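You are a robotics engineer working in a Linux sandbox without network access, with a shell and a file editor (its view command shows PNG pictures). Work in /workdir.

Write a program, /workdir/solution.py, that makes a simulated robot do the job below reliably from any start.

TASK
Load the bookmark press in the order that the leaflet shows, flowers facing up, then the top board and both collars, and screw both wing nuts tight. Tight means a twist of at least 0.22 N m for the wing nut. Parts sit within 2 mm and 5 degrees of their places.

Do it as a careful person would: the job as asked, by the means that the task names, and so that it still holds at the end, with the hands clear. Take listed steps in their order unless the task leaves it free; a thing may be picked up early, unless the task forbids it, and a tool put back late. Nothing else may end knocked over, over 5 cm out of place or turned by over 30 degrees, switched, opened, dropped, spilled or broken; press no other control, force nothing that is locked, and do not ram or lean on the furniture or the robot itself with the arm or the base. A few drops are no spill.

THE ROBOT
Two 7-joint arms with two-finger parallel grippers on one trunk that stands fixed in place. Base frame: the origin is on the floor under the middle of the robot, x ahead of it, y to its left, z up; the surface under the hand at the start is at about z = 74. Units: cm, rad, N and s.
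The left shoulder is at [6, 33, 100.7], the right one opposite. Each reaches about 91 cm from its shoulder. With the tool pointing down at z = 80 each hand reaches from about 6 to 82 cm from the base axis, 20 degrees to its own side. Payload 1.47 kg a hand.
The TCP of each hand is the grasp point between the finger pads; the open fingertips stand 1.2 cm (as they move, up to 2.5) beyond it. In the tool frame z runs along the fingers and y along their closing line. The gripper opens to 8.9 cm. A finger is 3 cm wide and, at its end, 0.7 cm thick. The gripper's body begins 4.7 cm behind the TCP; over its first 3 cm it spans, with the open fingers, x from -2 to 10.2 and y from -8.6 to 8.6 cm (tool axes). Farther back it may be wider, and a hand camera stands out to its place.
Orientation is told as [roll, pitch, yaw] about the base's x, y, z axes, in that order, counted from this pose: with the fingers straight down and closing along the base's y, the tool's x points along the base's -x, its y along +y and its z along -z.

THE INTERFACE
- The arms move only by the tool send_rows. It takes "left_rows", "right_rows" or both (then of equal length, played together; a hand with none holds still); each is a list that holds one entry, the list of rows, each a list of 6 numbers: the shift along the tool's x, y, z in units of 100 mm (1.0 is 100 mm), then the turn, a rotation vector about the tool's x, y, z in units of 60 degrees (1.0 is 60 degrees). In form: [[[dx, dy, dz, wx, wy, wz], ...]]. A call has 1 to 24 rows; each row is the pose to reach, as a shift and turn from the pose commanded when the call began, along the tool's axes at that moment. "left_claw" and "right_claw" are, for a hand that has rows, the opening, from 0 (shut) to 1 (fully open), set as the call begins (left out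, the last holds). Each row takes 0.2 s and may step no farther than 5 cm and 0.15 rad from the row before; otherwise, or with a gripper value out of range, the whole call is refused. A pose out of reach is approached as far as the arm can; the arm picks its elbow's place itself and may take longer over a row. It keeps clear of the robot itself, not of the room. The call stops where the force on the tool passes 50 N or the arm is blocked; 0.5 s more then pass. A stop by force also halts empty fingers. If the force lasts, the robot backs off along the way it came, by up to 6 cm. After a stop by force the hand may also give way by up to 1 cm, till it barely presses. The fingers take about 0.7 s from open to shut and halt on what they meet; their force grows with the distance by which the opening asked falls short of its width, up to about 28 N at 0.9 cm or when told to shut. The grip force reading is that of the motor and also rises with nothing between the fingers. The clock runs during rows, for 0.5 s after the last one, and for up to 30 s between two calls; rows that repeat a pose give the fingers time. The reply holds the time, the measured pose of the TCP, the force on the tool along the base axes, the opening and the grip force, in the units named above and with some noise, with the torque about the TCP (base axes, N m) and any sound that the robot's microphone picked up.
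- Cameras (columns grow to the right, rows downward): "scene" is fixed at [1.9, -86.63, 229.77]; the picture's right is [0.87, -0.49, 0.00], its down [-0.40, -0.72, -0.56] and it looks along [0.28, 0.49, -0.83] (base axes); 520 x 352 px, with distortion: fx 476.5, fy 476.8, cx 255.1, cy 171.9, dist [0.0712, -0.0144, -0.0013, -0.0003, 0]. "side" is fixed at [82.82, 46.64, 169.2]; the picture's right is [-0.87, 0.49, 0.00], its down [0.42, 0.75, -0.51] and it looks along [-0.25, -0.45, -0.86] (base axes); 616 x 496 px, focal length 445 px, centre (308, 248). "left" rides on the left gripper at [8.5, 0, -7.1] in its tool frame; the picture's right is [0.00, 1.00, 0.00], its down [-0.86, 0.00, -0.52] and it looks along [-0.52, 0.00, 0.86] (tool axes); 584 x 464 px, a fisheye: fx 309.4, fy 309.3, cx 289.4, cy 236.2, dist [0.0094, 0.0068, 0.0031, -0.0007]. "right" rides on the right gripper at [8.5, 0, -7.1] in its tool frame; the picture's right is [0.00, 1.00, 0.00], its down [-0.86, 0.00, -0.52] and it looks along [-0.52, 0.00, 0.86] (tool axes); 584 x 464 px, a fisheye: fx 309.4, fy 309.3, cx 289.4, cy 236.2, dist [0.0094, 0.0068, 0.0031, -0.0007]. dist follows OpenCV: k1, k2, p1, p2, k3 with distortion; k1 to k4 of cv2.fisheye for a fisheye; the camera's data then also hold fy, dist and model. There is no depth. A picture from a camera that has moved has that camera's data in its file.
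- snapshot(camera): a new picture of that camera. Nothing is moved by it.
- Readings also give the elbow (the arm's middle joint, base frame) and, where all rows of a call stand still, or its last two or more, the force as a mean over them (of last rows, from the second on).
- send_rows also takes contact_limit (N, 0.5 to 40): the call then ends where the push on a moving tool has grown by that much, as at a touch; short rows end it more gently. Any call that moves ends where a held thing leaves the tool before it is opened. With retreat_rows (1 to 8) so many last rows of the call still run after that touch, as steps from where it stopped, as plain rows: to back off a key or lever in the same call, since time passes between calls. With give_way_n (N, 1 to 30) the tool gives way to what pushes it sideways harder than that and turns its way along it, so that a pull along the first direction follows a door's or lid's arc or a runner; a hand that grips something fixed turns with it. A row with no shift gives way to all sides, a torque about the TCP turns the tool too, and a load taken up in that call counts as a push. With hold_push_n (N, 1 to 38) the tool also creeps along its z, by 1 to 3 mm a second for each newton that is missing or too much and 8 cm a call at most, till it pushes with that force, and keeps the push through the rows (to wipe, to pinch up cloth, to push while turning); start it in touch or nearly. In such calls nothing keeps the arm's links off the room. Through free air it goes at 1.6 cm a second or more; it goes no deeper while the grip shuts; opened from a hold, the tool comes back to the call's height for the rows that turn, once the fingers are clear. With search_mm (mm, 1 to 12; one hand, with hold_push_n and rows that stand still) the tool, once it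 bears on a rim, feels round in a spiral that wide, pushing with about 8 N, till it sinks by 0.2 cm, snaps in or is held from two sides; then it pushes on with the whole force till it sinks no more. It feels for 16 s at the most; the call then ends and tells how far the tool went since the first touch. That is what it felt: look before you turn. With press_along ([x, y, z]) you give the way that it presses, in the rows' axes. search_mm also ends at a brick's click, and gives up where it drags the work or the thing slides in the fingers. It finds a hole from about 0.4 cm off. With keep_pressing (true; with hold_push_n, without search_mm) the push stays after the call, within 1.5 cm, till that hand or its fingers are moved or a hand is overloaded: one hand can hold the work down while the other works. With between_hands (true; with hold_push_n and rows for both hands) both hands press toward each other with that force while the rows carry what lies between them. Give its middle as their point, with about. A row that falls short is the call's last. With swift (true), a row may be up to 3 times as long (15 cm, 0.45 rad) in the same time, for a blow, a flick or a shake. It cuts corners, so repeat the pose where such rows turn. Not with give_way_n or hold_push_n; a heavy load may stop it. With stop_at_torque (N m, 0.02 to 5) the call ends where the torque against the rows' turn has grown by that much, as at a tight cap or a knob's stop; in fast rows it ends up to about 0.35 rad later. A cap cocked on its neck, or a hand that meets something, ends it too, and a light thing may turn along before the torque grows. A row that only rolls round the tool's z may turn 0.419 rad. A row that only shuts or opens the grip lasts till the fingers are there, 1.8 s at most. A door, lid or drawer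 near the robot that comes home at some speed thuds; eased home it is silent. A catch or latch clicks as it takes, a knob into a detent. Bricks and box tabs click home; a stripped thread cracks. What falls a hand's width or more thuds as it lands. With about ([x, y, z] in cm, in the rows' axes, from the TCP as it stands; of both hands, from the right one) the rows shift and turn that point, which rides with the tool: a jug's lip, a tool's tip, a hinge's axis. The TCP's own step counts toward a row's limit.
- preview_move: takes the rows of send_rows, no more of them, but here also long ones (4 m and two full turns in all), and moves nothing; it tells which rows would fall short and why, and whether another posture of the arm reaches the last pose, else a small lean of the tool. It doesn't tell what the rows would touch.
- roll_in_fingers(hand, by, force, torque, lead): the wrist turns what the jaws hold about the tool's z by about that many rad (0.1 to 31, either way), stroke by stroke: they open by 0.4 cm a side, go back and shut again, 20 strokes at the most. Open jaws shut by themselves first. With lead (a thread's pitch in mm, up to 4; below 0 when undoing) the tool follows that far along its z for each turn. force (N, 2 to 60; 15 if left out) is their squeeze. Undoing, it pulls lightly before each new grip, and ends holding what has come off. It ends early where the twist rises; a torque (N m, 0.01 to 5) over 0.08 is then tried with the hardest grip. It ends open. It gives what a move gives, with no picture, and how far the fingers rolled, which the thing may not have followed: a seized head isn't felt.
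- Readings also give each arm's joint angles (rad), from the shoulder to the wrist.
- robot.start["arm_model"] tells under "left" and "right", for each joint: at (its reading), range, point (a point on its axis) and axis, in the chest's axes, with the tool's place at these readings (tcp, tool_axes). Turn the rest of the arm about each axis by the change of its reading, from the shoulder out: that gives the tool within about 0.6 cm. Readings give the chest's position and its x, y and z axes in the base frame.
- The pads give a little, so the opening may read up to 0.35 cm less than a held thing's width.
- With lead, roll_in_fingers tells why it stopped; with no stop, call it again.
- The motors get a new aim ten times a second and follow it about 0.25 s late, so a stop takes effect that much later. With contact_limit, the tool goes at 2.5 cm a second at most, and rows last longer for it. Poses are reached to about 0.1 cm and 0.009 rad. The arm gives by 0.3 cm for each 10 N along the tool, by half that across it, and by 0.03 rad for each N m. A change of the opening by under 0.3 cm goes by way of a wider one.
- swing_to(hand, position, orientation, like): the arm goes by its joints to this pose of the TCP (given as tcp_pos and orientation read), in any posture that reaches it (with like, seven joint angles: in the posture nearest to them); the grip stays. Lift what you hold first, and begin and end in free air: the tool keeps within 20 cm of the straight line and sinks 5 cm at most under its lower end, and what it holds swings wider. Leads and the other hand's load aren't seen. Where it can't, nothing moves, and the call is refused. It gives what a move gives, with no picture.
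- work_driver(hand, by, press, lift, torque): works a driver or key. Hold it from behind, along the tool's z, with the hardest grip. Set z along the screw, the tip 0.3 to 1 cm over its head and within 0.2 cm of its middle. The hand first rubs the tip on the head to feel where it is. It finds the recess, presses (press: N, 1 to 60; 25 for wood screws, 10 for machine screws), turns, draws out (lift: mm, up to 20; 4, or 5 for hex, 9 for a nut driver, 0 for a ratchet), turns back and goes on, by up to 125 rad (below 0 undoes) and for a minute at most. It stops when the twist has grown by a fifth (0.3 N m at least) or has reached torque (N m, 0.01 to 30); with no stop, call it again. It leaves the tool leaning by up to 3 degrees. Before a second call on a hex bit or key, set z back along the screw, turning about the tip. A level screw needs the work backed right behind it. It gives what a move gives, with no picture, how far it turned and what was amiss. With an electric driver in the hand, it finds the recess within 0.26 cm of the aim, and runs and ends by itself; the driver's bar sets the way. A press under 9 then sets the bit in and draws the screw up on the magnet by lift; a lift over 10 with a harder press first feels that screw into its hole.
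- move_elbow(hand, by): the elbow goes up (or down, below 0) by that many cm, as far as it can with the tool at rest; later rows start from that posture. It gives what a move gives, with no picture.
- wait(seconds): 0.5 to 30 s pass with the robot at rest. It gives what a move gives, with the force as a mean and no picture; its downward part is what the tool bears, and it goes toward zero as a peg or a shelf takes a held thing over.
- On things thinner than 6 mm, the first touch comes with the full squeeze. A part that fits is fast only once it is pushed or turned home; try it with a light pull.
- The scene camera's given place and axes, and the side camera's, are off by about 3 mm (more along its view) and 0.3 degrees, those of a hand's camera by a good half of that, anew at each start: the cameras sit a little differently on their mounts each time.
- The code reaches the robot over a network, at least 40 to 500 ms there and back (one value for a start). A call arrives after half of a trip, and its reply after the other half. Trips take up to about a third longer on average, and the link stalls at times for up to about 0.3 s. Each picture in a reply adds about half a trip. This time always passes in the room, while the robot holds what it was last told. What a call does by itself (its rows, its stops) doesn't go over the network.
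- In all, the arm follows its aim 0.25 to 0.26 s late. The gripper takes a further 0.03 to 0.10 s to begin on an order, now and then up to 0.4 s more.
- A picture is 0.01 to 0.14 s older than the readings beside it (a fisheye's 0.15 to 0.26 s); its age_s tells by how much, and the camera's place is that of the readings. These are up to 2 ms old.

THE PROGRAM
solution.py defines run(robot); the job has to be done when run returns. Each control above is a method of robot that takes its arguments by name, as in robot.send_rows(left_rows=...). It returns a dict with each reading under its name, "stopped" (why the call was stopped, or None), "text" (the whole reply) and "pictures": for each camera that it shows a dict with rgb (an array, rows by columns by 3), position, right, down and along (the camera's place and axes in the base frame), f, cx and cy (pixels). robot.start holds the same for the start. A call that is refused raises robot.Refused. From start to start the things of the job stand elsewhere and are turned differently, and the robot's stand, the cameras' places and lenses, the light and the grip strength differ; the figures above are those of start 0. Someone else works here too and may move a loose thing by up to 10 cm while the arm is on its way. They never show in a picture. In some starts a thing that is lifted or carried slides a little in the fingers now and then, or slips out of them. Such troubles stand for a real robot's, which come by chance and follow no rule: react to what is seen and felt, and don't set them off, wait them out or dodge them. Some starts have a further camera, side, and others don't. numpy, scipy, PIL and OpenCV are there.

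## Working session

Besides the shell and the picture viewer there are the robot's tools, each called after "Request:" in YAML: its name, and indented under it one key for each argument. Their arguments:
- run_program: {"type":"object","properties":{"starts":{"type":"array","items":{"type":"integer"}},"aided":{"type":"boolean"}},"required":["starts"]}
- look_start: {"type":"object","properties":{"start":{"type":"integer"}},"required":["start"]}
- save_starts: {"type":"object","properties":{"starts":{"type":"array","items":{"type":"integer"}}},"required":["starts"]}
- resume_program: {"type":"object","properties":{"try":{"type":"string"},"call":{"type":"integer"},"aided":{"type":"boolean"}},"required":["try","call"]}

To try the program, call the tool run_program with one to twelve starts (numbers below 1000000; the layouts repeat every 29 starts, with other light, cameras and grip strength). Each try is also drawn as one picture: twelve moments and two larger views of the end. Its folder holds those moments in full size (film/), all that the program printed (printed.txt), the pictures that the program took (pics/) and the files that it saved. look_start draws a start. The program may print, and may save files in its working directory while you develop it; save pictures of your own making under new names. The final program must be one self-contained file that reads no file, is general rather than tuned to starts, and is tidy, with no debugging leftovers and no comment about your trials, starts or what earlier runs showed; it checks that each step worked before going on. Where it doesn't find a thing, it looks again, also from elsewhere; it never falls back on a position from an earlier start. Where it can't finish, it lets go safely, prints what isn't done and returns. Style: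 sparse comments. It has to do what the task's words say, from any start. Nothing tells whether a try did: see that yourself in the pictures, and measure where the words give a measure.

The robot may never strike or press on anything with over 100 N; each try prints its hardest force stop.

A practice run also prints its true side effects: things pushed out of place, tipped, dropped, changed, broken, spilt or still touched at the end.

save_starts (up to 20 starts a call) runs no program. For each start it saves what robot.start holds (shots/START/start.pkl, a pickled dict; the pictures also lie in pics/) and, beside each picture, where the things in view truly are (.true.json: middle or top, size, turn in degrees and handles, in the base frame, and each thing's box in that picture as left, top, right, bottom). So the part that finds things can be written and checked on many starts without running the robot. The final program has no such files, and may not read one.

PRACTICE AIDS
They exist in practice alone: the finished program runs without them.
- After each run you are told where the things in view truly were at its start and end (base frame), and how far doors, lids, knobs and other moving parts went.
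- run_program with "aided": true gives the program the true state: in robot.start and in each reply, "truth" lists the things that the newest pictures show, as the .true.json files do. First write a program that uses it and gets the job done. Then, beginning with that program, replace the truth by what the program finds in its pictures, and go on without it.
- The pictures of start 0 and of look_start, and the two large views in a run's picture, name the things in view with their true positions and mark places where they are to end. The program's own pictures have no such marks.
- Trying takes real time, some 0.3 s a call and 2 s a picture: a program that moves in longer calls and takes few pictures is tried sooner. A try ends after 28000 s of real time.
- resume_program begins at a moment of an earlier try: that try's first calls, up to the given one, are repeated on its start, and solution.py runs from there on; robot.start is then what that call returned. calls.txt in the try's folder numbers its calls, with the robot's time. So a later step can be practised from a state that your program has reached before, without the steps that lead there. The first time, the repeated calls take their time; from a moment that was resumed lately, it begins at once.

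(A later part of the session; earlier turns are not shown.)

Request:
run_program:
  starts: [325,326,330,332,341,347,320,328,336,345,319,323]

```text
start 325: the program ran to its end; ended at 1076 s after 573 calls; force stops 0; side effects: none; picture: runs/021_start325/film.png
truly, at the start (base frame, cm): press base middle [37.9, 9.0, 77.6], turned 33.0 degrees; felt pad middle [55.6, 37.1, 75.4], turned -72.0 degrees; pink blotter middle [54.5, -24.8, 75.3], turned -76.0 degrees; corrugated card middle [40.0, 31.9, 75.4], turned -72.0 degrees; white blotter middle [47.8, 34.5, 75.3], turned -72.0 degrees; corrugated card middle [62.5, -22.8, 75.4], turned -76.0 degrees; blue blotter middle [46.6, -26.8, 75.3], turned -76.0 degrees; felt pad middle [70.4, -20.9, 75.4], turned -76.0 degrees; top board middle [81.9, 42.8, 74.6], turned -76.0 degrees; brass collar middle [66.0, 19.6, 74.5], turned -19.0 degrees; brass collar middle [69.9, 2.9, 74.5], turned 56.0 degrees; wing nut middle [66.0, 7.9, 75.0], turned 40.0 degrees; wing nut middle [71.6, -3.5, 75.0], turned 148.0 degrees; layer rest middle [58.5, -23.8, 74.6], turned -76.0 degrees; layer rest middle [51.7, 35.8, 74.6], turned -72.0 degrees
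truly, at the end (base frame, cm): press base middle [38.1, 9.0, 77.6], turned 29.0 degrees; felt pad middle [38.2, 8.9, 78.0], turned 29.0 degrees; pink blotter middle [38.1, 9.0, 76.2], turned 29.0 degrees; corrugated card middle [38.2, 8.9, 77.3], turned 29.0 degrees; white blotter middle [38.2, 8.9, 76.9], turned 29.0 degrees; corrugated card middle [38.1, 9.0, 76.6], turned 29.0 degrees; blue blotter middle [38.1, 8.9, 77.6], turned 29.0 degrees; felt pad middle [38.2, 8.9, 75.8], turned 29.0 degrees; top board middle [38.2, 8.9, 78.9], turned 29.0 degrees; brass collar middle [30.5, 4.7, 80.0], turned -59.0 degrees; brass collar middle [45.8, 13.2, 80.0], turned 54.0 degrees; wing nut middle [30.4, 4.7, 81.5], turned -41.0 degrees; wing nut middle [45.8, 13.2, 81.5], turned -128.0 degrees; layer rest middle [51.7, 35.8, 74.6], turned -72.0 degrees

start 326: the program ran to its end; ended at 1196 s after 591 calls; force stops 0; side effects: none; picture: runs/021_start326/film.png
truly, at the start (base frame, cm): press base middle [57.7, 8.8, 77.6], turned 155.0 degrees; felt pad middle [69.5, 36.2, 75.4], turned -96.0 degrees; pink blotter middle [58.6, -18.6, 75.3], turned -113.0 degrees; corrugated card middle [53.2, 37.9, 75.4], turned -96.0 degrees; white blotter middle [61.3, 37.0, 75.3], turned -96.0 degrees; corrugated card middle [66.2, -21.8, 75.4], turned -113.0 degrees; blue blotter middle [51.0, -15.5, 75.3], turned -113.0 degrees; felt pad middle [73.8, -24.9, 75.4], turned -113.0 degrees; top board middle [83.4, 25.9, 75.3], turned 92.0 degrees; brass collar middle [60.1, 21.8, 74.5], turned 66.0 degrees; brass collar middle [81.0, 3.3, 74.5], turned -56.0 degrees; wing nut middle [53.0, 21.6, 75.0], turned 148.0 degrees; wing nut middle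 [74.7, 13.5, 75.0], turned -11.0 degrees; layer rest middle [65.4, 36.6, 74.6], turned -96.0 degrees; layer rest middle [62.4, -20.2, 74.6], turned -113.0 degrees
truly, at the end (base frame, cm): press base middle [57.4, 9.4, 77.6], turned 151.0 degrees; felt pad middle [57.4, 9.5, 78.0], turned 151.0 degrees; pink blotter middle [57.5, 9.5, 76.2], turned 151.0 degrees; corrugated card middle [57.4, 9.6, 77.3], turned 151.0 degrees; white blotter middle [57.4, 9.4, 76.9], turned 151.0 degrees; corrugated card middle [57.5, 9.5, 76.6], turned 151.0 degrees; blue blotter middle [57.4, 9.5, 77.6], turned -29.0 degrees; felt pad middle [57.4, 9.5, 75.8], turned 151.0 degrees; top board middle [57.3, 9.5, 78.9], turned -29.0 degrees; brass collar middle [49.7, 13.7, 80.0], turned 52.0 degrees; brass collar middle [65.1, 5.3, 80.0], turned -57.0 degrees; wing nut middle [65.1, 5.2, 81.5], turned 162.0 degrees; wing nut middle [49.7, 13.7, 81.5], turned -14.0 degrees

start 330: the program ran to its end; ended at 1212 s after 553 calls; force stops 0; side effects: none; picture: runs/021_start330/film.png
truly, at the start (base frame, cm): press base middle [48.3, -18.9, 77.6], turned -8.0 degrees; felt pad middle [72.2, 21.9, 75.4], turned -89.0 degrees; pink blotter middle [58.5, -39.5, 75.3], turned -75.0 degrees; corrugated card middle [55.8, 21.6, 75.4], turned -89.0 degrees; white blotter middle [64.0, 21.7, 75.3], turned -89.0 degrees; corrugated card middle [66.4, -37.4, 75.4], turned -75.0 degrees; blue blotter middle [50.6, -41.5, 75.3], turned -75.0 degrees; felt pad middle [74.4, -35.3, 75.4], turned -75.0 degrees; top board middle [82.1, 30.2, 75.6], turned -94.0 degrees; brass collar middle [53.1, 7.8, 74.5], turned -74.0 degrees; brass collar middle [64.0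, -12.8, 74.5], turned 33.0 degrees; wing nut middle [62.6, -7.5, 75.0], turned 121.0 degrees; wing nut middle [75.1, -5.8, 75.0], turned -163.0 degrees; layer rest middle [68.1, 21.8, 74.6], turned -89.0 degrees; layer rest middle [62.5, -38.4, 74.6], turned -75.0 degrees
truly, at the end (base frame, cm): press base middle [48.6, -18.3, 77.6], turned -12.0 degrees; felt pad middle [48.8, -18.3, 78.0], turned -13.0 degrees; pink blotter middle [48.7, -18.2, 76.2], turned -13.0 degrees; corrugated card middle [48.7, -18.4, 77.3], turned -12.0 degrees; white blotter middle [48.8, -18.2, 76.9], turned -12.0 degrees; corrugated card middle [48.7, -18.2, 76.6], turned -12.0 degrees; blue blotter middle [48.7, -18.3, 77.6], turned -13.0 degrees; felt pad middle [48.7, -18.2, 75.8], turned -13.0 degrees; top board middle [48.7, -18.2, 78.9], turned -12.0 degrees; brass collar middle [40.1, -16.4, 80.0], turned -106.0 degrees; brass collar middle [57.3, -20.1, 80.0], turned -11.0 degrees; wing nut middle [40.0, -16.4, 81.5], turned -151.0 degrees; wing nut middle [57.2, -20.2, 81.5], turned -164.0 degrees

start 332: the program ran to its end; ended at 1097 s after 578 calls; force stops 0; side effects: none; picture: runs/021_start332/film.png
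truly, at the start (base frame, cm): press base middle [59.6, -2.4, 77.6], turned 25.0 degrees; felt pad middle [71.6, 24.0, 75.4], turned -80.0 degrees; pink blotter middle [57.9, -35.8, 75.3], turned -79.0 degrees; corrugated card middle [55.5, 21.2, 75.4], turned -80.0 degrees; white blotter middle [63.6, 22.6, 75.3], turned -80.0 degrees; corrugated card middle [66.0, -34.2, 75.4], turned -79.0 degrees; blue blotter middle [49.9, -37.3, 75.3], turned -79.0 degrees; felt pad middle [74.0, -32.7, 75.4], turned -79.0 degrees; top board middle [86.8, 31.8, 74.9], turned -97.0 degrees; brass collar middle [57.1, -15.8, 74.5], turned 166.0 degrees; brass collar middle [85.3, -7.5, 74.5], turned -33.0 degrees; wing nut middle [77.0, 8.0, 75.0], turned 160.0 degrees; wing nut middle [74.9, -12.8, 75.0], turned 157.0 degrees; layer rest middle [62.0, -35.0, 74.6], turned -79.0 degrees; layer rest middle [67.6, 23.3, 74.6], turned -80.0 degrees
truly, at the end (base frame, cm): press base middle [59.6, -2.2, 77.6], turned 21.0 degrees; felt pad middle [59.4, -2.1, 78.0], turned 21.0 degrees; pink blotter middle [59.5, -2.2, 76.2], turned 21.0 degrees; corrugated card middle [59.5, -2.2, 77.3], turned 21.0 degrees; white blotter middle [59.6, -2.1, 76.9], turned 21.0 degrees; corrugated card middle [59.6, -2.1, 76.6], turned 21.0 degrees; blue blotter middle [59.6, -2.2, 77.6], turned 21.0 degrees; felt pad middle [59.6, -2.1, 75.8], turned 21.0 degrees; top board middle [59.7, -2.1, 78.9], turned -159.0 degrees; brass collar middle [51.4, -5.4, 80.0], turned 164.0 degrees; brass collar middle [67.8, 1.0, 80.0], turned -24.0 degrees; wing nut middle [67.8, 1.0, 81.5], turned 165.0 degrees; wing nut middle [51.4, -5.4, 81.5], turned -134.0 degrees

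start 341: the program ran to its end; ended at 1149 s after 580 calls; force stops 0; side effects: none; picture: runs/021_start341/film.png
truly, at the start (base frame, cm): press base middle [67.8, 8.5, 77.6], turned -94.0 degrees; felt pad middle [68.9, 37.9, 75.4], turned -99.0 degrees; pink blotter middle [66.0, -16.7, 75.3], turned -97.0 degrees; corrugated card middle [52.7, 40.5, 75.4], turned -99.0 degrees; white blotter middle [60.8, 39.2, 75.3], turned -99.0 degrees; corrugated card middle [74.2, -17.7, 75.4], turned -97.0 degrees; blue blotter middle [57.9, -15.8, 75.3], turned -97.0 degrees; felt pad middle [82.3, -18.6, 75.4], turned -97.0 degrees; top board middle [90.2, 45.4, 74.6], turned -96.0 degrees; brass collar middle [59.5, 17.5, 74.5], turned 89.0 degrees; brass collar middle [49.2, 13.3, 74.5], turned -20.0 degrees; wing nut middle [82.6, 10.2, 75.0], turned 108.0 degrees; wing nut middle [46.6, -1.3, 75.0], turned -148.0 degrees; layer rest middle [64.9, 38.6, 74.6], turned -99.0 degrees
truly, at the end (base frame, cm): press base middle [67.5, 7.7, 77.6], turned -93.0 degrees; felt pad middle [67.4, 7.7, 75.8], turned 87.0 degrees; pink blotter middle [67.6, 7.7, 76.2], turned -93.0 degrees; corrugated card middle [67.5, 7.6, 76.6], turned 87.0 degrees; white blotter middle [67.5, 7.8, 76.9], turned 87.0 degrees; corrugated card middle [67.5, 7.7, 77.3], turned -93.0 degrees; blue blotter middle [67.5, 7.7, 77.6], turned -93.0 degrees; felt pad middle [67.5, 7.7, 78.0], turned -93.0 degrees; top board middle [67.5, 7.7, 78.9], turned 87.0 degrees; brass collar middle [68.0, 16.5, 80.0], turned 119.0 degrees; brass collar middle [67.2, -1.1, 80.0], turned 0.0 degrees; wing nut middle [67.1, -1.0, 81.5], turned 4.0 degrees; wing nut middle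 [68.0, 16.5, 81.5], turned -163.0 degrees

start 347: the program ran to its end; ended at 1364 s after 590 calls; force stops 0; side effects: none; picture: runs/021_start347/film.png
truly, at the start (base frame, cm): press base middle [61.3, 3.3, 77.6], turned -71.0 degrees; felt pad middle [63.9, 32.4, 75.4], turned -76.0 degrees; pink blotter middle [58.1, -29.9, 75.3], turned -87.0 degrees; corrugated card middle [48.0, 28.4, 75.4], turned -76.0 degrees; white blotter middle [55.9, 30.4, 75.3], turned -76.0 degrees; corrugated card middle [66.3, -29.5, 75.4], turned -87.0 degrees; blue blotter middle [49.9, -30.3, 75.3], turned -87.0 degrees; felt pad middle [74.5, -29.1, 75.4], turned -87.0 degrees; top board middle [83.1, 36.6, 74.6], turned 112.0 degrees; brass collar middle [42.8, 2.5, 74.5], turned 173.0 degrees; brass collar middle [50.2, -6.2, 74.5], turned -80.0 degrees; wing nut middle [78.1, -14.7, 75.0], turned 126.0 degrees; wing nut middle [47.9, -0.4, 75.0], turned -118.0 degrees; layer rest middle [59.9, 31.4, 74.6], turned -76.0 degrees; layer rest middle [62.2, -29.7, 74.6], turned -87.0 degrees
truly, at the end (base frame, cm): press base middle [60.3, 3.1, 77.6], turned -71.0 degrees; felt pad middle [60.3, 3.2, 78.0], turned -70.0 degrees; pink blotter middle [60.2, 3.0, 76.2], turned -71.0 degrees; corrugated card middle [60.3, 3.1, 77.3], turned -70.0 degrees; white blotter middle [60.4, 3.1, 76.9], turned -70.0 degrees; corrugated card middle [60.3, 3.2, 76.6], turned -71.0 degrees; blue blotter middle [60.3, 3.2, 77.6], turned -71.0 degrees; felt pad middle [60.3, 3.2, 75.8], turned -70.0 degrees; top board middle [60.2, 3.1, 78.9], turned 110.0 degrees; brass collar middle [57.4, 11.4, 80.0], turned -165.0 degrees; brass collar middle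 [63.2, -5.2, 80.0], turned -64.0 degrees; wing nut middle [63.2, -5.2, 81.5], turned -169.0 degrees; wing nut middle [57.4, 11.4, 81.5], turned -14.0 degrees

start 320: the program ran to its end; ended at 1922 s after 924 calls; force stops 0; side effects: none; picture: runs/021_start320/film.png
truly, at the start (base frame, cm): press base middle [62.5, 11.7, 77.6], turned 9.0 degrees; felt pad middle [58.8, 36.0, 75.4], turned -82.0 degrees; pink blotter middle [51.0, -22.0, 75.3], turned -91.0 degrees; corrugated card middle [42.6, 33.7, 75.4], turned -82.0 degrees; white blotter middle [50.7, 34.9, 75.3], turned -82.0 degrees; corrugated card middle [59.2, -22.1, 75.4], turned -91.0 degrees; blue blotter middle [42.8, -21.9, 75.3], turned -91.0 degrees; felt pad middle [67.4, -22.2, 75.4], turned -91.0 degrees; top board middle [70.3, 43.9, 75.8], turned 61.0 degrees; brass collar middle [39.8, -5.0, 74.5], turned -176.0 degrees; brass collar middle [43.6, 7.7, 74.5], turned -95.0 degrees; wing nut middle [39.3, 4.2, 75.0], turned 97.0 degrees; wing nut middle [63.2, -0.8, 75.0], turned -119.0 degrees; layer rest middle [55.1, -22.0, 74.6], turned -91.0 degrees; layer rest middle [54.8, 35.4, 74.6], turned -82.0 degrees
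truly, at the end (base frame, cm): press base middle [62.0, 11.2, 77.6], turned 7.0 degrees; felt pad middle [62.1, 11.2, 78.0], turned 7.0 degrees; pink blotter middle [62.1, 11.2, 76.2], turned -173.0 degrees; corrugated card middle [61.9, 11.2, 76.6], turned 7.0 degrees; white blotter middle [62.1, 11.2, 76.9], turned 7.0 degrees; corrugated card middle [62.0, 11.3, 77.3], turned -172.0 degrees; blue blotter middle [62.0, 11.3, 77.6], turned -173.0 degrees; felt pad middle [62.1, 11.1, 75.8], turned -173.0 degrees; top board middle [62.1, 11.2, 78.9], turned 7.0 degrees; brass collar middle [53.3, 10.0, 80.0], turned -158.0 degrees; brass collar middle [70.7, 12.4, 80.0], turned -86.0 degrees; wing nut middle [44.7, 4.9, 74.7], turned 59.0 degrees; wing nut middle [53.3, 10.1, 81.5], turned -3.0 degrees; layer rest middle [54.8, 35.4, 74.6], turned -82.0 degrees
Not done: nut (the nut would not go on)

start 328: the program ran to its end; ended at 1082 s after 560 calls; force stops 0; side effects: none; picture: runs/021_start328/film.png
truly, at the start (base frame, cm): press base middle [62.6, 9.0, 77.6], turned 116.0 degrees; felt pad middle [56.8, 36.3, 75.4], turned -92.0 degrees; pink blotter middle [56.8, -25.8, 75.3], turned -81.0 degrees; corrugated card middle [40.4, 36.9, 75.4], turned -92.0 degrees; white blotter middle [48.6, 36.6, 75.3], turned -92.0 degrees; corrugated card middle [64.9, -24.5, 75.4], turned -81.0 degrees; blue blotter middle [48.7, -27.1, 75.3], turned -81.0 degrees; felt pad middle [73.0, -23.2, 75.4], turned -81.0 degrees; top board middle [76.1, 44.4, 74.6], turned 72.0 degrees; brass collar middle [47.6, 17.1, 74.5], turned -13.0 degrees; brass collar middle [45.9, -7.9, 74.5], turned 139.0 degrees; wing nut middle [73.8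, -1.5, 75.0], turned -108.0 degrees; wing nut middle [83.6, -21.8, 75.0], turned -96.0 degrees; layer rest middle [60.9, -25.1, 74.6], turned -81.0 degrees; layer rest middle [52.7, 36.4, 74.6], turned -92.0 degrees
truly, at the end (base frame, cm): press base middle [61.8, 7.5, 77.6], turned 117.0 degrees; felt pad middle [61.8, 7.5, 78.0], turned 117.0 degrees; pink blotter middle [61.7, 7.4, 76.2], turned 117.0 degrees; corrugated card middle [61.6, 7.6, 77.3], turned 117.0 degrees; white blotter middle [61.7, 7.5, 76.9], turned 117.0 degrees; corrugated card middle [61.8, 7.5, 76.6], turned 117.0 degrees; blue blotter middle [61.8, 7.5, 77.6], turned 117.0 degrees; felt pad middle [61.8, 7.5, 75.8], turned 117.0 degrees; top board middle [61.7, 7.5, 78.9], turned -63.0 degrees; brass collar middle [57.7, 15.4, 80.0], turned -13.0 degrees; brass collar middle [65.8, -0.3, 80.0], turned 173.0 degrees; wing nut middle [65.8, -0.3, 81.5], turned 48.0 degrees; wing nut middle [57.8, 15.4, 81.5], turned -1.0 degrees; layer rest middle [52.7, 36.4, 74.6], turned -92.0 degrees

start 336: the program ran to its end; ended at 1061 s after 518 calls; force stops 0; side effects: none; picture: runs/021_start336/film.png
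truly, at the start (base frame, cm): press base middle [65.8, 6.8, 77.6], turned -43.0 degrees; felt pad middle [57.8, 30.4, 75.4], turned -100.0 degrees; pink blotter middle [57.3, -21.0, 75.3], turned -92.0 degrees; corrugated card middle [41.7, 33.3, 75.4], turned -100.0 degrees; white blotter middle [49.8, 31.8, 75.3], turned -100.0 degrees; corrugated card middle [65.5, -21.2, 75.4], turned -92.0 degrees; blue blotter middle [49.1, -20.7, 75.3], turned -92.0 degrees; felt pad middle [73.7, -21.4, 75.4], turned -92.0 degrees; top board middle [65.9, 28.9, 75.8], turned -100.0 degrees; brass collar middle [34.9, 3.0, 74.5], turned 172.0 degrees; brass collar middle [64.6, -6.2, 74.5], turned -148.0 degrees; wing nut middle [39.8, 14.9, 75.0], turned -168.0 degrees; wing nut middle [50.1, 10.1, 75.0], turned 26.0 degrees; layer rest middle [53.8, 31.1, 74.6], turned -100.0 degrees; layer rest middle [61.4, -21.1, 74.6], turned -92.0 degrees
truly, at the end (base frame, cm): press base middle [61.6, 8.8, 77.6], turned -43.0 degrees; felt pad middle [61.6, 8.8, 75.8], turned 137.0 degrees; pink blotter middle [61.6, 8.8, 76.2], turned 137.0 degrees; corrugated card middle [61.6, 8.8, 77.3], turned 137.0 degrees; white blotter middle [61.6, 8.9, 76.9], turned 137.0 degrees; corrugated card middle [61.6, 8.8, 76.6], turned 137.0 degrees; blue blotter middle [61.6, 8.8, 77.6], turned -43.0 degrees; felt pad middle [61.6, 8.8, 78.0], turned 137.0 degrees; top board middle [61.6, 8.8, 78.9], turned 137.0 degrees; brass collar middle [68.0, 2.9, 80.0], turned -170.0 degrees; brass collar middle [55.0, 14.8, 80.0], turned -131.0 degrees; wing nut middle [68.1, 2.8, 81.5], turned 177.0 degrees; wing nut middle [55.1, 14.8, 81.5], turned -175.0 degrees; layer rest middle [53.8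, 31.1, 74.6], turned -100.0 degrees

start 345: the program ran to its end; ended at 1044 s after 566 calls; force stops 0; side effects: none; picture: runs/021_start345/film.png
truly, at the start (base frame, cm): press base middle [54.4, 18.6, 77.6], turned 179.0 degrees; felt pad middle [69.2, 38.6, 75.4], turned -98.0 degrees; pink blotter middle [51.5, -4.2, 75.3], turned -105.0 degrees; corrugated card middle [52.9, 40.9, 75.4], turned -98.0 degrees; white blotter middle [61.0, 39.8, 75.3], turned -98.0 degrees; corrugated card middle [59.4, -6.4, 75.4], turned -105.0 degrees; blue blotter middle [43.6, -2.0, 75.3], turned -105.0 degrees; felt pad middle [67.3, -8.6, 75.4], turned -105.0 degrees; top board middle [86.2, 32.0, 74.6], turned 46.0 degrees; brass collar middle [74.3, 21.0, 74.5], turned 47.0 degrees; brass collar middle [61.5, 25.5, 74.5], turned -139.0 degrees; wing nut middle [80.2, 3.8, 75.0], turned 150.0 degrees; wing nut middle [63.7, 12.5, 75.0], turned -167.0 degrees; layer rest middle [55.4, -5.3, 74.6], turned -105.0 degrees; layer rest middle [65.1, 39.2, 74.6], turned -98.0 degrees
truly, at the end (base frame, cm): press base middle [53.2, 18.2, 77.6], turned 175.0 degrees; felt pad middle [53.1, 18.2, 78.0], turned 175.0 degrees; pink blotter middle [53.2, 18.2, 76.2], turned 175.0 degrees; corrugated card middle [53.1, 18.2, 77.3], turned 175.0 degrees; white blotter middle [53.1, 18.2, 76.9], turned 175.0 degrees; corrugated card middle [53.2, 18.1, 76.6], turned 175.0 degrees; blue blotter middle [53.1, 18.3, 77.6], turned -5.0 degrees; felt pad middle [53.2, 18.2, 75.8], turned 174.0 degrees; top board middle [53.1, 18.2, 78.9], turned -5.0 degrees; brass collar middle [61.9, 17.5, 80.0], turned 33.0 degrees; brass collar middle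 [44.5, 19.0, 80.0], turned 152.0 degrees; wing nut middle [44.5, 19.0, 81.5], turned 168.0 degrees; wing nut middle [62.0, 17.4, 81.5], turned 174.0 degrees

start 319: the program ran to its end; ended at 1066 s after 537 calls; force stops 0; side effects: none; picture: runs/021_start319/film.png
truly, at the start (base frame, cm): press base middle [45.9, 0.6, 77.6], turned -161.0 degrees; felt pad middle [66.6, 26.7, 75.4], turned -99.0 degrees; pink blotter middle [51.1, -30.3, 75.3], turned -81.0 degrees; corrugated card middle [50.4, 29.4, 75.4], turned -99.0 degrees; white blotter middle [58.5, 28.1, 75.3], turned -99.0 degrees; corrugated card middle [59.2, -29.0, 75.4], turned -81.0 degrees; blue blotter middle [43.0, -31.6, 75.3], turned -81.0 degrees; felt pad middle [67.3, -27.6, 75.4], turned -81.0 degrees; top board middle [74.7, 25.4, 75.8], turned -99.0 degrees; brass collar middle [88.3, 27.1, 74.5], turned -155.0 degrees; brass collar middle [60.9, -2.5, 74.5], turned 4.0 degrees; wing nut middle [77.2, 3.5, 75.0], turned 58.0 degrees; wing nut middle [71.4, 8.8, 75.0], turned -34.0 degrees; layer rest middle [62.5, 27.4, 74.6], turned -99.0 degrees; layer rest middle [55.1, -29.6, 74.6], turned -81.0 degrees
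truly, at the end (base frame, cm): press base middle [45.9, 1.7, 77.6], turned -165.0 degrees; felt pad middle [46.0, 1.6, 78.0], turned -165.0 degrees; pink blotter middle [45.8, 1.6, 76.2], turned 15.0 degrees; corrugated card middle [45.8, 1.7, 77.3], turned -165.0 degrees; white blotter middle [45.8, 1.6, 76.9], turned -165.0 degrees; corrugated card middle [45.8, 1.5, 76.6], turned 15.0 degrees; blue blotter middle [46.0, 1.6, 77.6], turned 15.0 degrees; felt pad middle [45.9, 1.6, 75.8], turned 15.0 degrees; top board middle [45.9, 1.5, 78.9], turned -165.0 degrees; brass collar middle [54.4, 3.9, 80.0], turned 168.0 degrees; brass collar middle [37.4, -0.7, 80.0], turned -20.0 degrees; wing nut middle [54.4, 3.9, 81.5], turned -25.0 degrees; wing nut middle [37.4, -0.6, 81.5], turned -40.0 degrees; layer rest middle [55.1, -29.6, 74.6], turned -81.0 degrees

start 323: the program ran to its end; ended at 1008 s after 531 calls; force stops 0; side effects: none; picture: runs/021_start323/film.png
truly, at the start (base frame, cm): press base middle [45.7, 11.3, 77.6], turned 179.0 degrees; felt pad middle [59.4, 37.1, 75.4], turned -90.0 degrees; pink blotter middle [46.3, -20.9, 75.3], turned -104.0 degrees; corrugated card middle [43.0, 37.0, 75.4], turned -90.0 degrees; white blotter middle [51.2, 37.1, 75.3], turned -90.0 degrees; corrugated card middle [54.3, -22.9, 75.4], turned -104.0 degrees; blue blotter middle [38.4, -18.9, 75.3], turned -104.0 degrees; felt pad middle [62.3, -24.9, 75.4], turned -104.0 degrees; top board middle [67.6, 37.1, 75.8], turned -90.0 degrees; brass collar middle [77.8, 27.6, 74.5], turned 76.0 degrees; brass collar middle [62.3, 2.7, 74.5], turned 87.0 degrees; wing nut middle [75.6, 8.6, 75.0], turned -165.0 degrees; wing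 nut middle [71.5, 2.9, 75.0], turned 103.0 degrees; layer rest middle [50.3, -21.9, 74.6], turned -104.0 degrees; layer rest middle [55.3, 37.1, 74.6], turned -90.0 degrees
truly, at the end (base frame, cm): press base middle [44.8, 11.6, 77.6], turned 176.0 degrees; felt pad middle [44.8, 11.6, 78.0], turned 176.0 degrees; pink blotter middle [44.8, 11.6, 76.2], turned 175.0 degrees; corrugated card middle [44.8, 11.6, 77.3], turned 175.0 degrees; white blotter middle [44.8, 11.5, 76.9], turned 176.0 degrees; corrugated card middle [44.8, 11.6, 76.6], turned 175.0 degrees; blue blotter middle [44.7, 11.6, 77.6], turned 176.0 degrees; felt pad middle [44.8, 11.6, 75.8], turned 175.0 degrees; top board middle [44.8, 11.6, 78.9], turned 175.0 degrees; brass collar middle [53.6, 10.9, 80.0], turned 48.0 degrees; brass collar middle [36.0, 12.3, 80.0], turned 74.0 degrees; wing nut middle [53.6, 10.9, 81.5], turned 170.0 degrees; wing nut middle [36.1, 12.2, 81.5], turned 159.0 degrees; layer rest middle [55.3, 37.1, 74.6], turned -90.0 degrees; layer rest middle [50.3, -21.9, 74.6], turned -104.0 degrees
```

```bash
cd /workdir && grep -n -E "LOST|DONE|UNREACH|searched|fetch|restage|drag|shove" runs/021_start320/log.txt | cut -c1-220 | tail -80; echo; for d in runs/021_start*; do echo $d $(grep -c LOST $d/log.txt) $(grep -c UNREACH $d/log.txt) $(grep -B1 "base before" $d/log.txt | grep -c .) ; grep TIGHT $d/log.txt | awk '{print $3,$4}' | tr '\n' ';' | cut -c1-300; echo; done
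```

```text
32:[31] fetch felt [ 67.411 -22.275  75.197] right True cost 0.300 skew 0.000 [0.026 0.    2.023]
51:[47] DONE felt
52:[47] fetch pink [ 51.014 -22.072  75.195] right True cost 0.300 skew 0.000 [0.026 0.    2.023]
73:[65] DONE pink
74:[65] fetch card [42.58  33.699 75.204] left True cost 0.000 skew 0.000 [-0.    -0.     1.885]
95:[82] DONE card
96:[82] fetch white [50.714 34.814 75.214] left True cost 0.000 skew 0.000 [-0.    -0.     1.885]
116:[98] DONE white
117:[98] fetch card [ 59.221 -22.174  75.2  ] right True cost 0.300 skew 0.000 [0.026 0.    2.023]
137:[115] DONE card
138:[115] fetch blue [ 42.814 -21.977  75.204] right True cost 0.300 skew 0.000 [0.026 0.    2.023]
157:[131] DONE blue
158:[131] fetch felt [58.83  35.943 75.201] left True cost 0.460 skew 0.000 [ 2.3   -0.     1.885]
174:[145] restage [62. -9. 74.]
182:[154] fetch felt [62. -9. 74.] left True cost 0.760 skew 0.000 [-0.    -0.     2.265]
202:[170] DONE felt
203:[170] fetch board [70.271 43.771 75.221] left True cost 0.000 skew 0.000 [0.    0.    2.435]
227:[191] DONE board
228:[191] fetch collar [39.847 -5.    74.   ] left True cost 0.000 skew 0.000 [0.    0.    2.672]
248:[209] DONE collar
249:[209] fetch collar [43.581  7.652 74.   ] left True cost 0.000 skew 0.000 [0.    0.    2.672]
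269:[226] DONE collar
270:[226] fetch nut [63.22  -0.869 74.   ] left True cost 0.000 skew 0.000 [-0.    -0.     2.727]
450:[374] DONE nut
451:[374] fetch nut [39.354  4.278 74.   ] left True cost 0.000 skew 0.000 [-0.    -0.     2.727]
461:[384] LOST nut [53.463 10.309 85.505]
479:[416] searched nut [(array([44.455,  3.144, 74.   ]), np.float64(3.5311350570122276e-05), np.float32(0.6042672))]
480:[416] fetch nut [44.455  3.144 74.   ] left True cost 0.000 skew 0.000 [-0.    -0.     2.727]
483:[419] LOST nut [44.455  3.144 74.   ]
487:[425] searched nut [(array([45.656,  5.751, 74.   ]), np.float64(5.6139028713724214e-05), np.float32(0.55890054))]
488:[425] fetch nut [45.656  5.751 74.   ] left True cost 0.000 skew 0.000 [-0.    -0.     2.727]
490:[427] LOST nut [45.656  5.751 74.   ]
507:[458] searched nut [(array([44.459,  3.076, 74.   ]), np.float64(5.2276633348461844e-05), np.float32(0.6241877)), (array([45.54 ,  5.821, 74.   ]), np.float64(1.7982454370495433e-05), np.float32(0.61102015))]
508:[458] drag nut [44.459  3.076 74.   ] 0.000 0.000 3.000 3.534 0.000 0.350 0.000 left [41.687  1.928 74.   ] 1.893
511:[461] LOST nut [44.459  3.076 74.   ]
528:[492] searched nut [(array([44.455,  3.105, 74.   ]), np.float64(4.561808642719957e-05), np.float32(0.59632295)), (array([45.603,  5.816, 74.   ]), np.float64(2.0241460051286014e-06), np.float32(0.58060026))]
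529:[492] drag nut [44.455  3.105 74.   ] 0.000 0.000 3.000 3.534 0.000 0.350 0.000 left [41.683  1.957 74.   ] 1.887
532:[495] LOST nut [44.455  3.105 74.   ]
550:[527] searched nut [(array([45.53 ,  5.804, 74.   ]), np.float64(1.1395131435236027e-05), np.float32(0.6267768)), (array([44.463,  3.02 , 74.   ]), np.float64(1.7592220281752393e-05), np.float32(0.5959941))]
551:[527] fetch nut [45.53   5.804 74.   ] right False cost 2.150 skew 0.250 [-0.043 -0.011  3.088]
553:[529] LOST nut [45.53   5.804 74.   ]
572:[562] searched nut [(array([44.466,  3.172, 74.   ]), np.float64(2.5330930927458597e-05), np.float32(0.5971368)), (array([45.591,  5.815, 74.   ]), np.float64(5.8664893223132347e-05), np.float32(0.590678))]
573:[562] fetch nut [44.466  3.172 74.   ] left False cost 4.850 skew -1.350 [-0.003  0.011  2.859]
577:[566] LOST nut [44.466  3.172 74.   ]
594:[597] searched nut [(array([44.443,  3.171, 74.   ]), np.float64(3.391479081518562e-05), np.float32(0.584201)), (array([45.569,  5.858, 74.   ]), np.float64(4.498975457419617e-05), np.float32(0.5565521))]
595:[597] fetch nut [44.443  3.171 74.   ] left False cost 4.850 skew -1.350 [-0.003  0.011  2.859]
600:[602] LOST nut [44.443  3.171 74.   ]
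618:[634] searched nut [(array([45.531,  5.843, 74.   ]), np.float64(1.5300953189289132e-05), np.float32(0.6341058)), (array([44.505,  3.193, 74.   ]), np.float64(5.065813189509353e-05), np.float32(0.58676875))]
619:[634] drag nut [45.531  5.843 74.   ] 0.000 0.000 3.000 0.785 0.000 0.350 0.000 left [47.652  7.964 74.   ] 0.662
622:[637] LOST nut [45.531  5.843 74.   ]
639:[668] searched nut [(array([44.503,  3.095, 74.   ]), np.float64(1.4859200048151836e-05), np.float32(0.5776361)), (array([45.528,  5.854, 74.   ]), np.float64(1.4312873663500672e-05), np.float32(0.5686253))]
640:[668] fetch nut [44.503  3.095 74.   ] left False cost 5.450 skew -1.350 [ 0.001 -0.004  2.977]
645:[673] LOST nut [44.503  3.095 74.   ]
663:[705] searched nut [(array([44.459,  3.276, 74.   ]), np.float64(7.483558389245247e-06), np.float32(0.58831775)), (array([45.556,  5.817, 74.   ]), np.float64(2.333997090273636e-05), np.float32(0.5726475))]
664:[705] drag nut [44.459  3.276 74.   ] 0.000 0.000 3.000 2.749 0.000 0 0.000 left [41.687  4.424 74.   ] 1.840
668:[709] LOST nut [44.459  3.276 74.   ]
685:[740] searched nut [(array([44.457,  3.032, 74.   ]), np.float64(3.1385298166252e-05), np.float32(0.6108396)), (array([45.512,  5.776, 74.   ]), np.float64(1.3432320302756906e-05), np.float32(0.5931363))]
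686:[740] drag nut [44.457  3.032 74.   ] 0.000 0.000 3.000 3.534 0.000 0.350 0.000 left [41.685  1.884 74.   ] 1.894
689:[743] LOST nut [44.457  3.032 74.   ]
707:[775] searched nut [(array([44.486,  3.095, 74.   ]), np.float64(4.2370602244729634e-05), np.float32(0.614085)), (array([45.576,  5.818, 74.   ]), np.float64(2.744732814349706e-05), np.float32(0.5699836))]
708:[775] drag nut [44.486  3.095 74.   ] 0.000 0.000 3.000 3.534 0.000 0.350 0.000 right [41.714  1.947 74.   ] 1.906
710:[777] LOST nut [44.486  3.095 74.   ]
728:[809] searched nut [(array([45.547,  5.789, 74.   ]), np.float64(1.8971238264443472e-05), np.float32(0.609005)), (array([44.458,  3.148, 74.   ]), np.float64(3.409282452742049e-05), np.float32(0.6034676))]
729:[809] fetch nut [45.547  5.789 74.   ] right False cost 2.150 skew -0.250 [-0.043  0.011  3.088]
731:[811] LOST nut [45.547  5.789 74.   ]
755:[853] searched nut [(array([44.477,  3.175, 74.   ]), np.float64(2.4551778308114066e-05), np.float32(0.5835522))]
756:[853] fetch nut [44.477  3.175 74.   ] left True cost 0.000 skew 0.000 [-0.    -0.     2.727]
758:[855] LOST nut [44.477  3.175 74.   ]
775:[886] searched nut [(array([45.551,  5.813, 74.   ]), np.float64(1.2997468983021315e-05), np.float32(0.6107447)), (array([44.497,  3.022, 74.   ]), np.float64(8.262394912819127e-06), np.float32(0.5971383))]
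776:[886] fetch nut [45.551  5.813 74.   ] right False cost 1.400 skew 0.000 [-0.045  0.     3.088]
778:[888] LOST nut [45.551  5.813 74.   ]
797:[921] searched nut [(array([45.514,  5.803, 74.   ]), np.float64(2.0415732863781858e-05), np.float32(0.6178293)), (array([44.535,  3.101, 74.   ]), np.float64(1.3572242326085232e-05), np.float32(0.5858977))]

runs/021_start319 0 0 5
2 0.050;3 0.040;4 0.010;5 0.030;6 0.010;7 0.010;8 0.050;9 0.060;10 0.050;11 0.050;12 0.060;13 0.010;14 0.070;15 0.150;16 0.130;17 0.170;18 0.240;19 0.350;20 0.340;21 0.390;2 0.060;3 0.030;4 0.020;5 -0.010;6 0.040;7 0.060;8 0.030;9 0.070;10 0.000;11 0.000;12 0.010;13 0.050;14 0.040;15 0.070;16 0.220;

runs/021_start320 16 0 2
2 0.010;3 0.020;4 0.050;5 0.030;6 0.030;7 0.050;8 -0.020;9 0.030;10 0.030;11 0.060;12 0.000;13 0.080;14 0.110;15 0.130;16 0.200;17 0.210;18 0.310;19 0.350;20 0.400;

runs/021_start323 0 0 5
2 0.060;3 -0.020;4 0.050;5 0.030;6 0.030;7 0.010;8 0.050;9 0.020;10 0.000;11 -0.020;12 0.040;13 0.040;14 0.140;15 0.130;16 0.100;17 0.250;18 0.310;19 0.370;20 0.460;2 0.020;3 0.020;4 -0.010;5 0.030;6 0.040;7 0.030;8 0.020;9 0.050;10 0.000;11 0.040;12 0.020;13 0.110;14 0.070;15 0.070;16 0.180;17 0.22

runs/021_start325 1 0 5
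2 0.030;3 0.030;4 0.040;5 0.020;6 0.010;7 0.030;8 0.080;9 0.010;10 0.010;11 0.040;12 0.040;13 0.050;14 0.100;15 0.120;16 0.160;17 0.240;18 0.240;19 0.290;20 0.340;21 0.440;2 0.050;3 0.010;4 0.050;5 0.060;6 0.120;7 0.060;8 0.010;9 0.040;10 0.010;11 0.050;12 0.010;13 0.070;14 0.050;15 0.060;16 0.140;1

runs/021_start326 1 0 5
2 0.020;3 0.040;4 0.010;5 0.070;6 0.050;7 0.050;8 0.030;9 0.010;10 0.030;11 0.050;12 0.020;13 0.050;14 0.070;15 0.150;16 0.180;17 0.240;18 0.240;19 0.370;20 0.440;2 0.010;3 -0.010;4 0.060;5 0.000;6 0.030;7 0.030;8 0.020;9 0.020;10 0.010;11 0.020;12 0.000;13 -0.010;14 0.090;15 0.130;16 0.170;17 0.230

runs/021_start328 0 0 5
2 0.060;3 0.010;4 0.090;5 0.010;6 0.020;7 0.000;8 0.050;9 -0.010;10 0.010;11 0.050;12 0.000;13 0.040;14 0.090;15 0.150;16 0.150;17 0.250;18 0.320;19 0.360;20 0.400;2 0.060;3 0.070;4 0.030;5 0.030;6 0.030;7 0.010;8 0.020;9 0.070;10 0.030;11 0.030;12 0.010;13 0.040;14 0.060;15 0.110;16 0.140;17 0.160;

runs/021_start330 1 0 5
2 0.020;3 0.050;4 0.040;5 0.010;6 0.040;7 0.020;8 0.010;9 -0.010;10 0.020;11 0.000;12 0.050;13 0.030;14 0.070;15 0.160;16 0.140;17 0.170;18 0.210;19 0.250;20 0.330;21 0.400;2 0.030;3 0.010;4 0.020;5 0.050;6 0.030;7 0.030;8 0.020;9 0.050;10 -0.040;11 0.000;12 0.050;13 0.020;14 0.050;15 0.090;16 0.180

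runs/021_start332 1 0 5
2 0.000;3 0.030;4 0.020;5 0.020;6 0.050;7 0.010;8 0.040;9 0.040;10 0.020;11 0.050;12 0.060;13 0.060;14 0.070;15 0.210;16 0.190;17 0.260;18 0.290;19 0.370;20 0.450;2 0.050;3 0.030;4 0.020;5 0.070;6 0.020;7 0.010;8 -0.020;9 0.040;10 0.050;11 0.020;12 0.040;13 0.050;14 0.010;15 0.110;16 0.170;17 0.200;

runs/021_start336 0 0 5
2 0.030;3 0.070;4 0.040;5 0.010;6 0.040;7 0.060;8 -0.010;9 -0.010;10 0.000;11 0.010;12 0.040;13 0.060;14 0.160;15 0.170;16 0.250;17 0.270;18 0.300;19 0.350;20 0.460;2 0.040;3 0.040;4 0.020;5 0.080;6 0.030;7 0.020;8 0.030;9 0.040;10 -0.010;11 0.050;12 0.010;13 0.050;14 0.160;15 0.150;16 0.160;17 0.26

runs/021_start341 1 0 5
2 0.040;3 0.050;4 0.050;5 0.050;6 0.060;7 0.080;8 0.030;9 0.010;10 0.030;11 0.040;12 0.040;13 0.030;14 0.130;15 0.140;16 0.210;17 0.220;18 0.340;19 0.350;20 0.420;2 0.020;3 0.020;4 0.040;5 0.000;6 0.050;7 0.020;8 0.040;9 0.020;10 0.030;11 0.020;12 0.040;13 0.060;14 0.130;15 0.180;16 0.180;17 0.270;1

runs/021_start345 0 0 5
2 0.060;3 0.040;4 0.040;5 0.020;6 0.050;7 0.010;8 0.020;9 0.000;10 0.030;11 0.040;12 0.040;13 0.030;14 0.100;15 0.160;16 0.200;17 0.250;18 0.340;19 0.360;20 0.460;2 0.050;3 -0.020;4 0.040;5 -0.010;6 0.010;7 0.030;8 0.020;9 0.030;10 0.030;11 0.080;12 0.030;13 0.050;14 0.090;15 0.130;16 0.120;17 0.190

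runs/021_start347 3 0 5
2 0.020;3 0.010;4 0.040;5 0.020;6 0.020;7 0.030;8 0.000;9 0.040;10 0.050;11 0.020;12 0.020;13 0.040;14 0.030;15 0.140;16 0.160;17 0.190;18 0.230;19 0.260;20 0.350;21 0.430;2 0.020;3 0.030;4 0.030;5 0.030;6 0.000;7 0.010;8 0.030;9 0.040;10 0.000;11 0.070;12 -0.020;13 0.040;14 0.060;15 0.030;16 0.120;
```

```bash
cd /workdir && sed -n 451,492p runs/021_start320/log.txt | cut -c1-260; python dev/mont.py 021_start320 m1 418 422 424 427 k=1 cols=2; ls runs/021_start320 | head -30; cat dev/mont.py
```

```text
[374] fetch nut [39.354  4.278 74.   ] left True cost 0.000 skew 0.000 [-0.    -0.     2.727]
[375]  mv l 14 [39.3   4.31 81.72] err [-0.05  0.03 -0.01] op 8.89 F [-0.2 -0.6 -0.1] Tz 0.01 sag 0.07 J7 -0.68 {left_claw:1.000} 
[377]  mv l 8 [39.36  4.19 80.06] err [ 0.02 -0.02  0.03] op 3.42 F [-0.3 -0.4  0.5] Tz -0.03 sag 0.09 J7 -0.63 {left_claw:0.384} 
[378]  mv l 10 [39.38  4.14 76.71] err [ 0.04 -0.07 -0.02] op 3.42 F [-0.1  0.5  0.5] Tz 0.01 sag 0.13 J7 -0.57 {contact_limit:4.000} 
[379]  mv l 4 [39.37  4.14 76.71] err [ 0.02 -0.04 -0.01] op 1.47 F [-0.8  0.3 -0.2] Tz -0.01 sag 0.14 J7 -0.56 {left_claw:0.111} 
[380]  mv l 4 [39.37  4.14 76.71] err [ 0.02 -0.04 -0.01] op 1.47 F [ 0.3 -1.   0.6] Tz 0.01 sag 0.14 J7 -0.56 {left_claw:0.000} 
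[381] small nut [-0.075  0.     2.706] [-0.084  0.056  2.705] {0:1.000 1:0.143 2:1.000 3:1.000} True
[382]  mv l 9 [39.4   4.27 79.2 ] err [ 0.05  0.09 -0.02] op 1.47 F [-0.3  0.7 -1.4] Tz -0.02 sag 0.10 J7 -0.62  
[383] TEXT heard: thud
[383]  mv l 20 [53.75 10.62 88.14] err [-9.92 -3.98  2.74] op 0.00 F [ 0.4  2.9 -0.6] Tz 0.02 sag 0.10 J7 -0.26  stopped in row 10 (left hand): the held thing left the tool; the commanded pose is now the
[384] LOST nut [53.463 10.309 85.505]
[385]  mv l 9 [53.25  9.98 96.05] err [-0.21 -0.33  0.05] op 8.87 F [-0.6 -1.  -0.2] Tz 0.02 sag 0.06 J7 0.04 {left_claw:1.000} 
[387]  mv l 10 [ 53.41  10.04 100.04] err [-0.05 -0.27  0.04] op 8.87 F [-1.2 -0.6  0. ] Tz -0.01 sag 0.04 J7 1.22 {left_claw:1.000} 
[389]  mv l 19 [ 53.35  10.16 100.03] err [-0.11 -0.15  0.03] op 8.87 F [ 0.1 -0.5  0.6] Tz 0.03 sag 0.07 J7 -1.16 {left_claw:1.000} 
[391]  mv l 19 [ 46.97  35.96 103.99] err [-0.03 -0.04 -0.01] op 8.87 F [ 0.  -0.7  0.2] Tz -0.01 sag 0.04 J7 -0.11 {left_claw:1.000} 
[393]  mv l 11 [ 65.98  35.99 104.06] err [-0.02 -0.01  0.06] op 8.87 F [0.3 0.  0. ] Tz 0.00 sag 0.00 J7 -0.07 {left_claw:1.000} 
[395]  mv l 13 [ 64.01   9.02 103.99] err [ 0.01  0.02 -0.01] op 8.87 F [ 0.1 -0.1 -0.6] Tz -0.01 sag 0.08 J7 0.64 {left_claw:1.000} 
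[397]  mv l 10 [ 46.95   9.04 104.  ] err [-0.05  0.04  0.  ] op 8.87 F [-1.1  0.3  0.3] Tz 0.00 sag 0.03 J7 0.55 {left_claw:1.000} 
[399]  mv l 16 [ 27.02  46.06 102.07] err [0.02 0.06 0.07] op 8.87 F [-0.5 -0.6 -0.8] Tz -0.02 sag 0.25 J7 0.20 {left_claw:1.000} 
[400] elbow 0.036 [0.058 0.048 0.111] time_s: 779.9left_tcp_pos: [27.06, 46.1, 102.08]left_orientation: [-0.003, 0.007, -2.597]left_ft_force: [0.4, 0.2, -0.7]left_wrist_torque: [0.04, 0.02, -0.02]left_opening: 8.87left_grip_force: 0
[401]  mv r 11 [ 47.03 -36.02 104.13] err [ 0.03 -0.02  0.13] op 8.87 F [ 0.7 -0.1  0.6] Tz -0.03 sag 0.04 J7 -0.11 {right_claw:1.000} 
[403]  mv r 11 [ 66.01 -35.96 103.96] err [ 0.01  0.04 -0.04] op 8.87 F [-0.2  0.1  0.3] Tz 0.02 sag 0.01 J7 -0.06 {right_claw:1.000} 
[405]  mv r 13 [ 64.01  -8.99 104.12] err [0.01 0.01 0.12] op 8.87 F [0.8 0.5 0.4] Tz -0.01 sag 0.10 J7 0.65 {right_claw:1.000} 
[407]  mv r 10 [ 46.96  -8.96 103.99] err [-0.04  0.04 -0.01] op 8.87 F [ 0.3 -0.3 -1. ] Tz 0.00 sag 0.04 J7 0.54 {right_claw:1.000} 
[409]  mv r 14 [ 41.02 -43.04  97.05] err [ 0.02 -0.04  0.05] op 8.87 F [-0.3 -0.5  0.2] Tz 0.00 sag 0.07 J7 -0.25 {right_claw:1.000} 
[411]  mv r 11 [ 60.05 -42.96  97.09] err [0.05 0.04 0.09] op 8.87 F [0.  0.1 0.7] Tz 0.03 sag 0.01 J7 -0.33 {right_claw:1.000} 
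[413]  mv r 13 [ 58.03 -16.06  97.08] err [ 0.03 -0.06  0.08] op 8.87 F [ 0.4 -0.6 -0.5] Tz -0.02 sag 0.01 J7 0.56 {right_claw:1.000} 
[415]  mv r 10 [ 40.96 -16.04  96.98] err [-0.04 -0.04 -0.02] op 8.87 F [-0.3  1.1  0.1] Tz 0.02 sag 0.07 J7 0.44 {right_claw:1.000} 
[416] searched nut [(array([44.455,  3.144, 74.   ]), np.float64(3.5311350570122276e-05), np.float32(0.6042672))]
[416] fetch nut [44.455  3.144 74.   ] left True cost 0.000 skew 0.000 [-0.    -0.     2.727]
[417]  mv r 14 [ 26.98 -45.96 101.87] err [-0.02  0.04 -0.13] op 8.87 F [-0.7 -0.6  0.2] Tz -0.01 sag 0.30 J7 0.24 {right_claw:1.000} 
[418]  mv l 19 [44.58  3.1  81.76] err [ 0.12 -0.04  0.03] op 8.87 F [-0.5 -0.3  0. ] Tz 0.02 sag 0.05 J7 -0.52 {left_claw:1.000} 
[419] LOST nut [44.455  3.144 74.   ]
[420]  mv l 11 [44.44  3.22 96.  ] err [-0.02  0.08  0.  ] op 8.87 F [ 0.1 -0.8 -0.4] Tz 0.00 sag 0.01 J7 0.00 {left_claw:1.000} 
[422]  mv l 10 [ 44.52   3.11 100.07] err [ 0.06 -0.03  0.07] op 8.87 F [ 0.5 -0.1 -0.3] Tz 0.01 sag 0.01 J7 1.20 {left_claw:1.000} 
[424]  mv l 19 [44.48  3.21 99.96] err [ 0.02  0.07 -0.04] op 8.87 F [ 0.1 -0.6  0.7] Tz 0.01 sag 0.01 J7 -1.19 {left_claw:1.000} 
[425] searched nut [(array([45.656,  5.751, 74.   ]), np.float64(5.6139028713724214e-05), np.float32(0.55890054))]
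[425] fetch nut [45.656  5.751 74.   ] left True cost 0.000 skew 0.000 [-0.    -0.     2.727]
[426]  mv l 11 [45.61  5.8  81.82] err [-0.05  0.05  0.09] op 8.87 F [ 0.5 -0.6  0.7] Tz -0.01 sag 0.04 J7 -1.83 {left_claw:1.000} 
[427] LOST nut [45.656  5.751 74.   ]
[428]  mv l 20 [45.65  5.76 95.94] err [-0.01  0.01 -0.06] op 8.87 F [ 0.4 -1.3 -0.4] Tz -0.03 sag 0.01 J7 0.00 {left_claw:1.000} 
[430]  mv l 10 [45.68  5.79 99.95] err [ 0.02  0.04 -0.05] op 8.87 F [-0.2 -0.8  0.4] Tz 0.01 sag 0.00 J7 1.20 {left_claw:1.000} 
calls.txt
d145_lid.jpg
d372_lid.jpg
film
film.png
log.txt
looks.pkl
pics
printed.txt
solution.py
"""mont.py run out callA callB ... [crop=x0,y0,x1,y1] [k=2] [cols=3]: montage of the pictures taken at these calls"""
import sys,glob,pickle,cv2,numpy as np
run=glob.glob(f'/workdir/runs/{sys.argv[1]}*')[0]; o=dict(a.split('=') for a in sys.argv[3:] if '=' in a); calls=[int(a) for a in sys.argv[3:] if '=' not in a]
L=pickle.load(open(run+'/looks.pkl','rb')); P=sorted(glob.glob(run+'/pics/*.png')); P=P[len(P)-len(L):]
ims=[]
for c in calls:
    i=int(np.argmin([abs(l[0]-c) for l in L])); im=cv2.imread(P[i])
    if 'crop' in o: x0,y0,x1,y1=map(int,o['crop'].split(',')); im=im[y0:y1,x0:x1]
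    k=float(o.get('k',1)); im=cv2.resize(im,None,fx=k,fy=k,interpolation=cv2.INTER_CUBIC); cv2.putText(im,str(L[i][0]),(4,16),0,.55,(0,0,255),2); ims.append(im)
n=int(o.get('cols',3))
while len(ims)%n: ims.append(0*ims[0])
cv2.imwrite(f'/workdir/view/{sys.argv[2]}.png',np.vstack([np.hstack(ims[i:i+n]) for i in range(0,len(ims),n)]))
```

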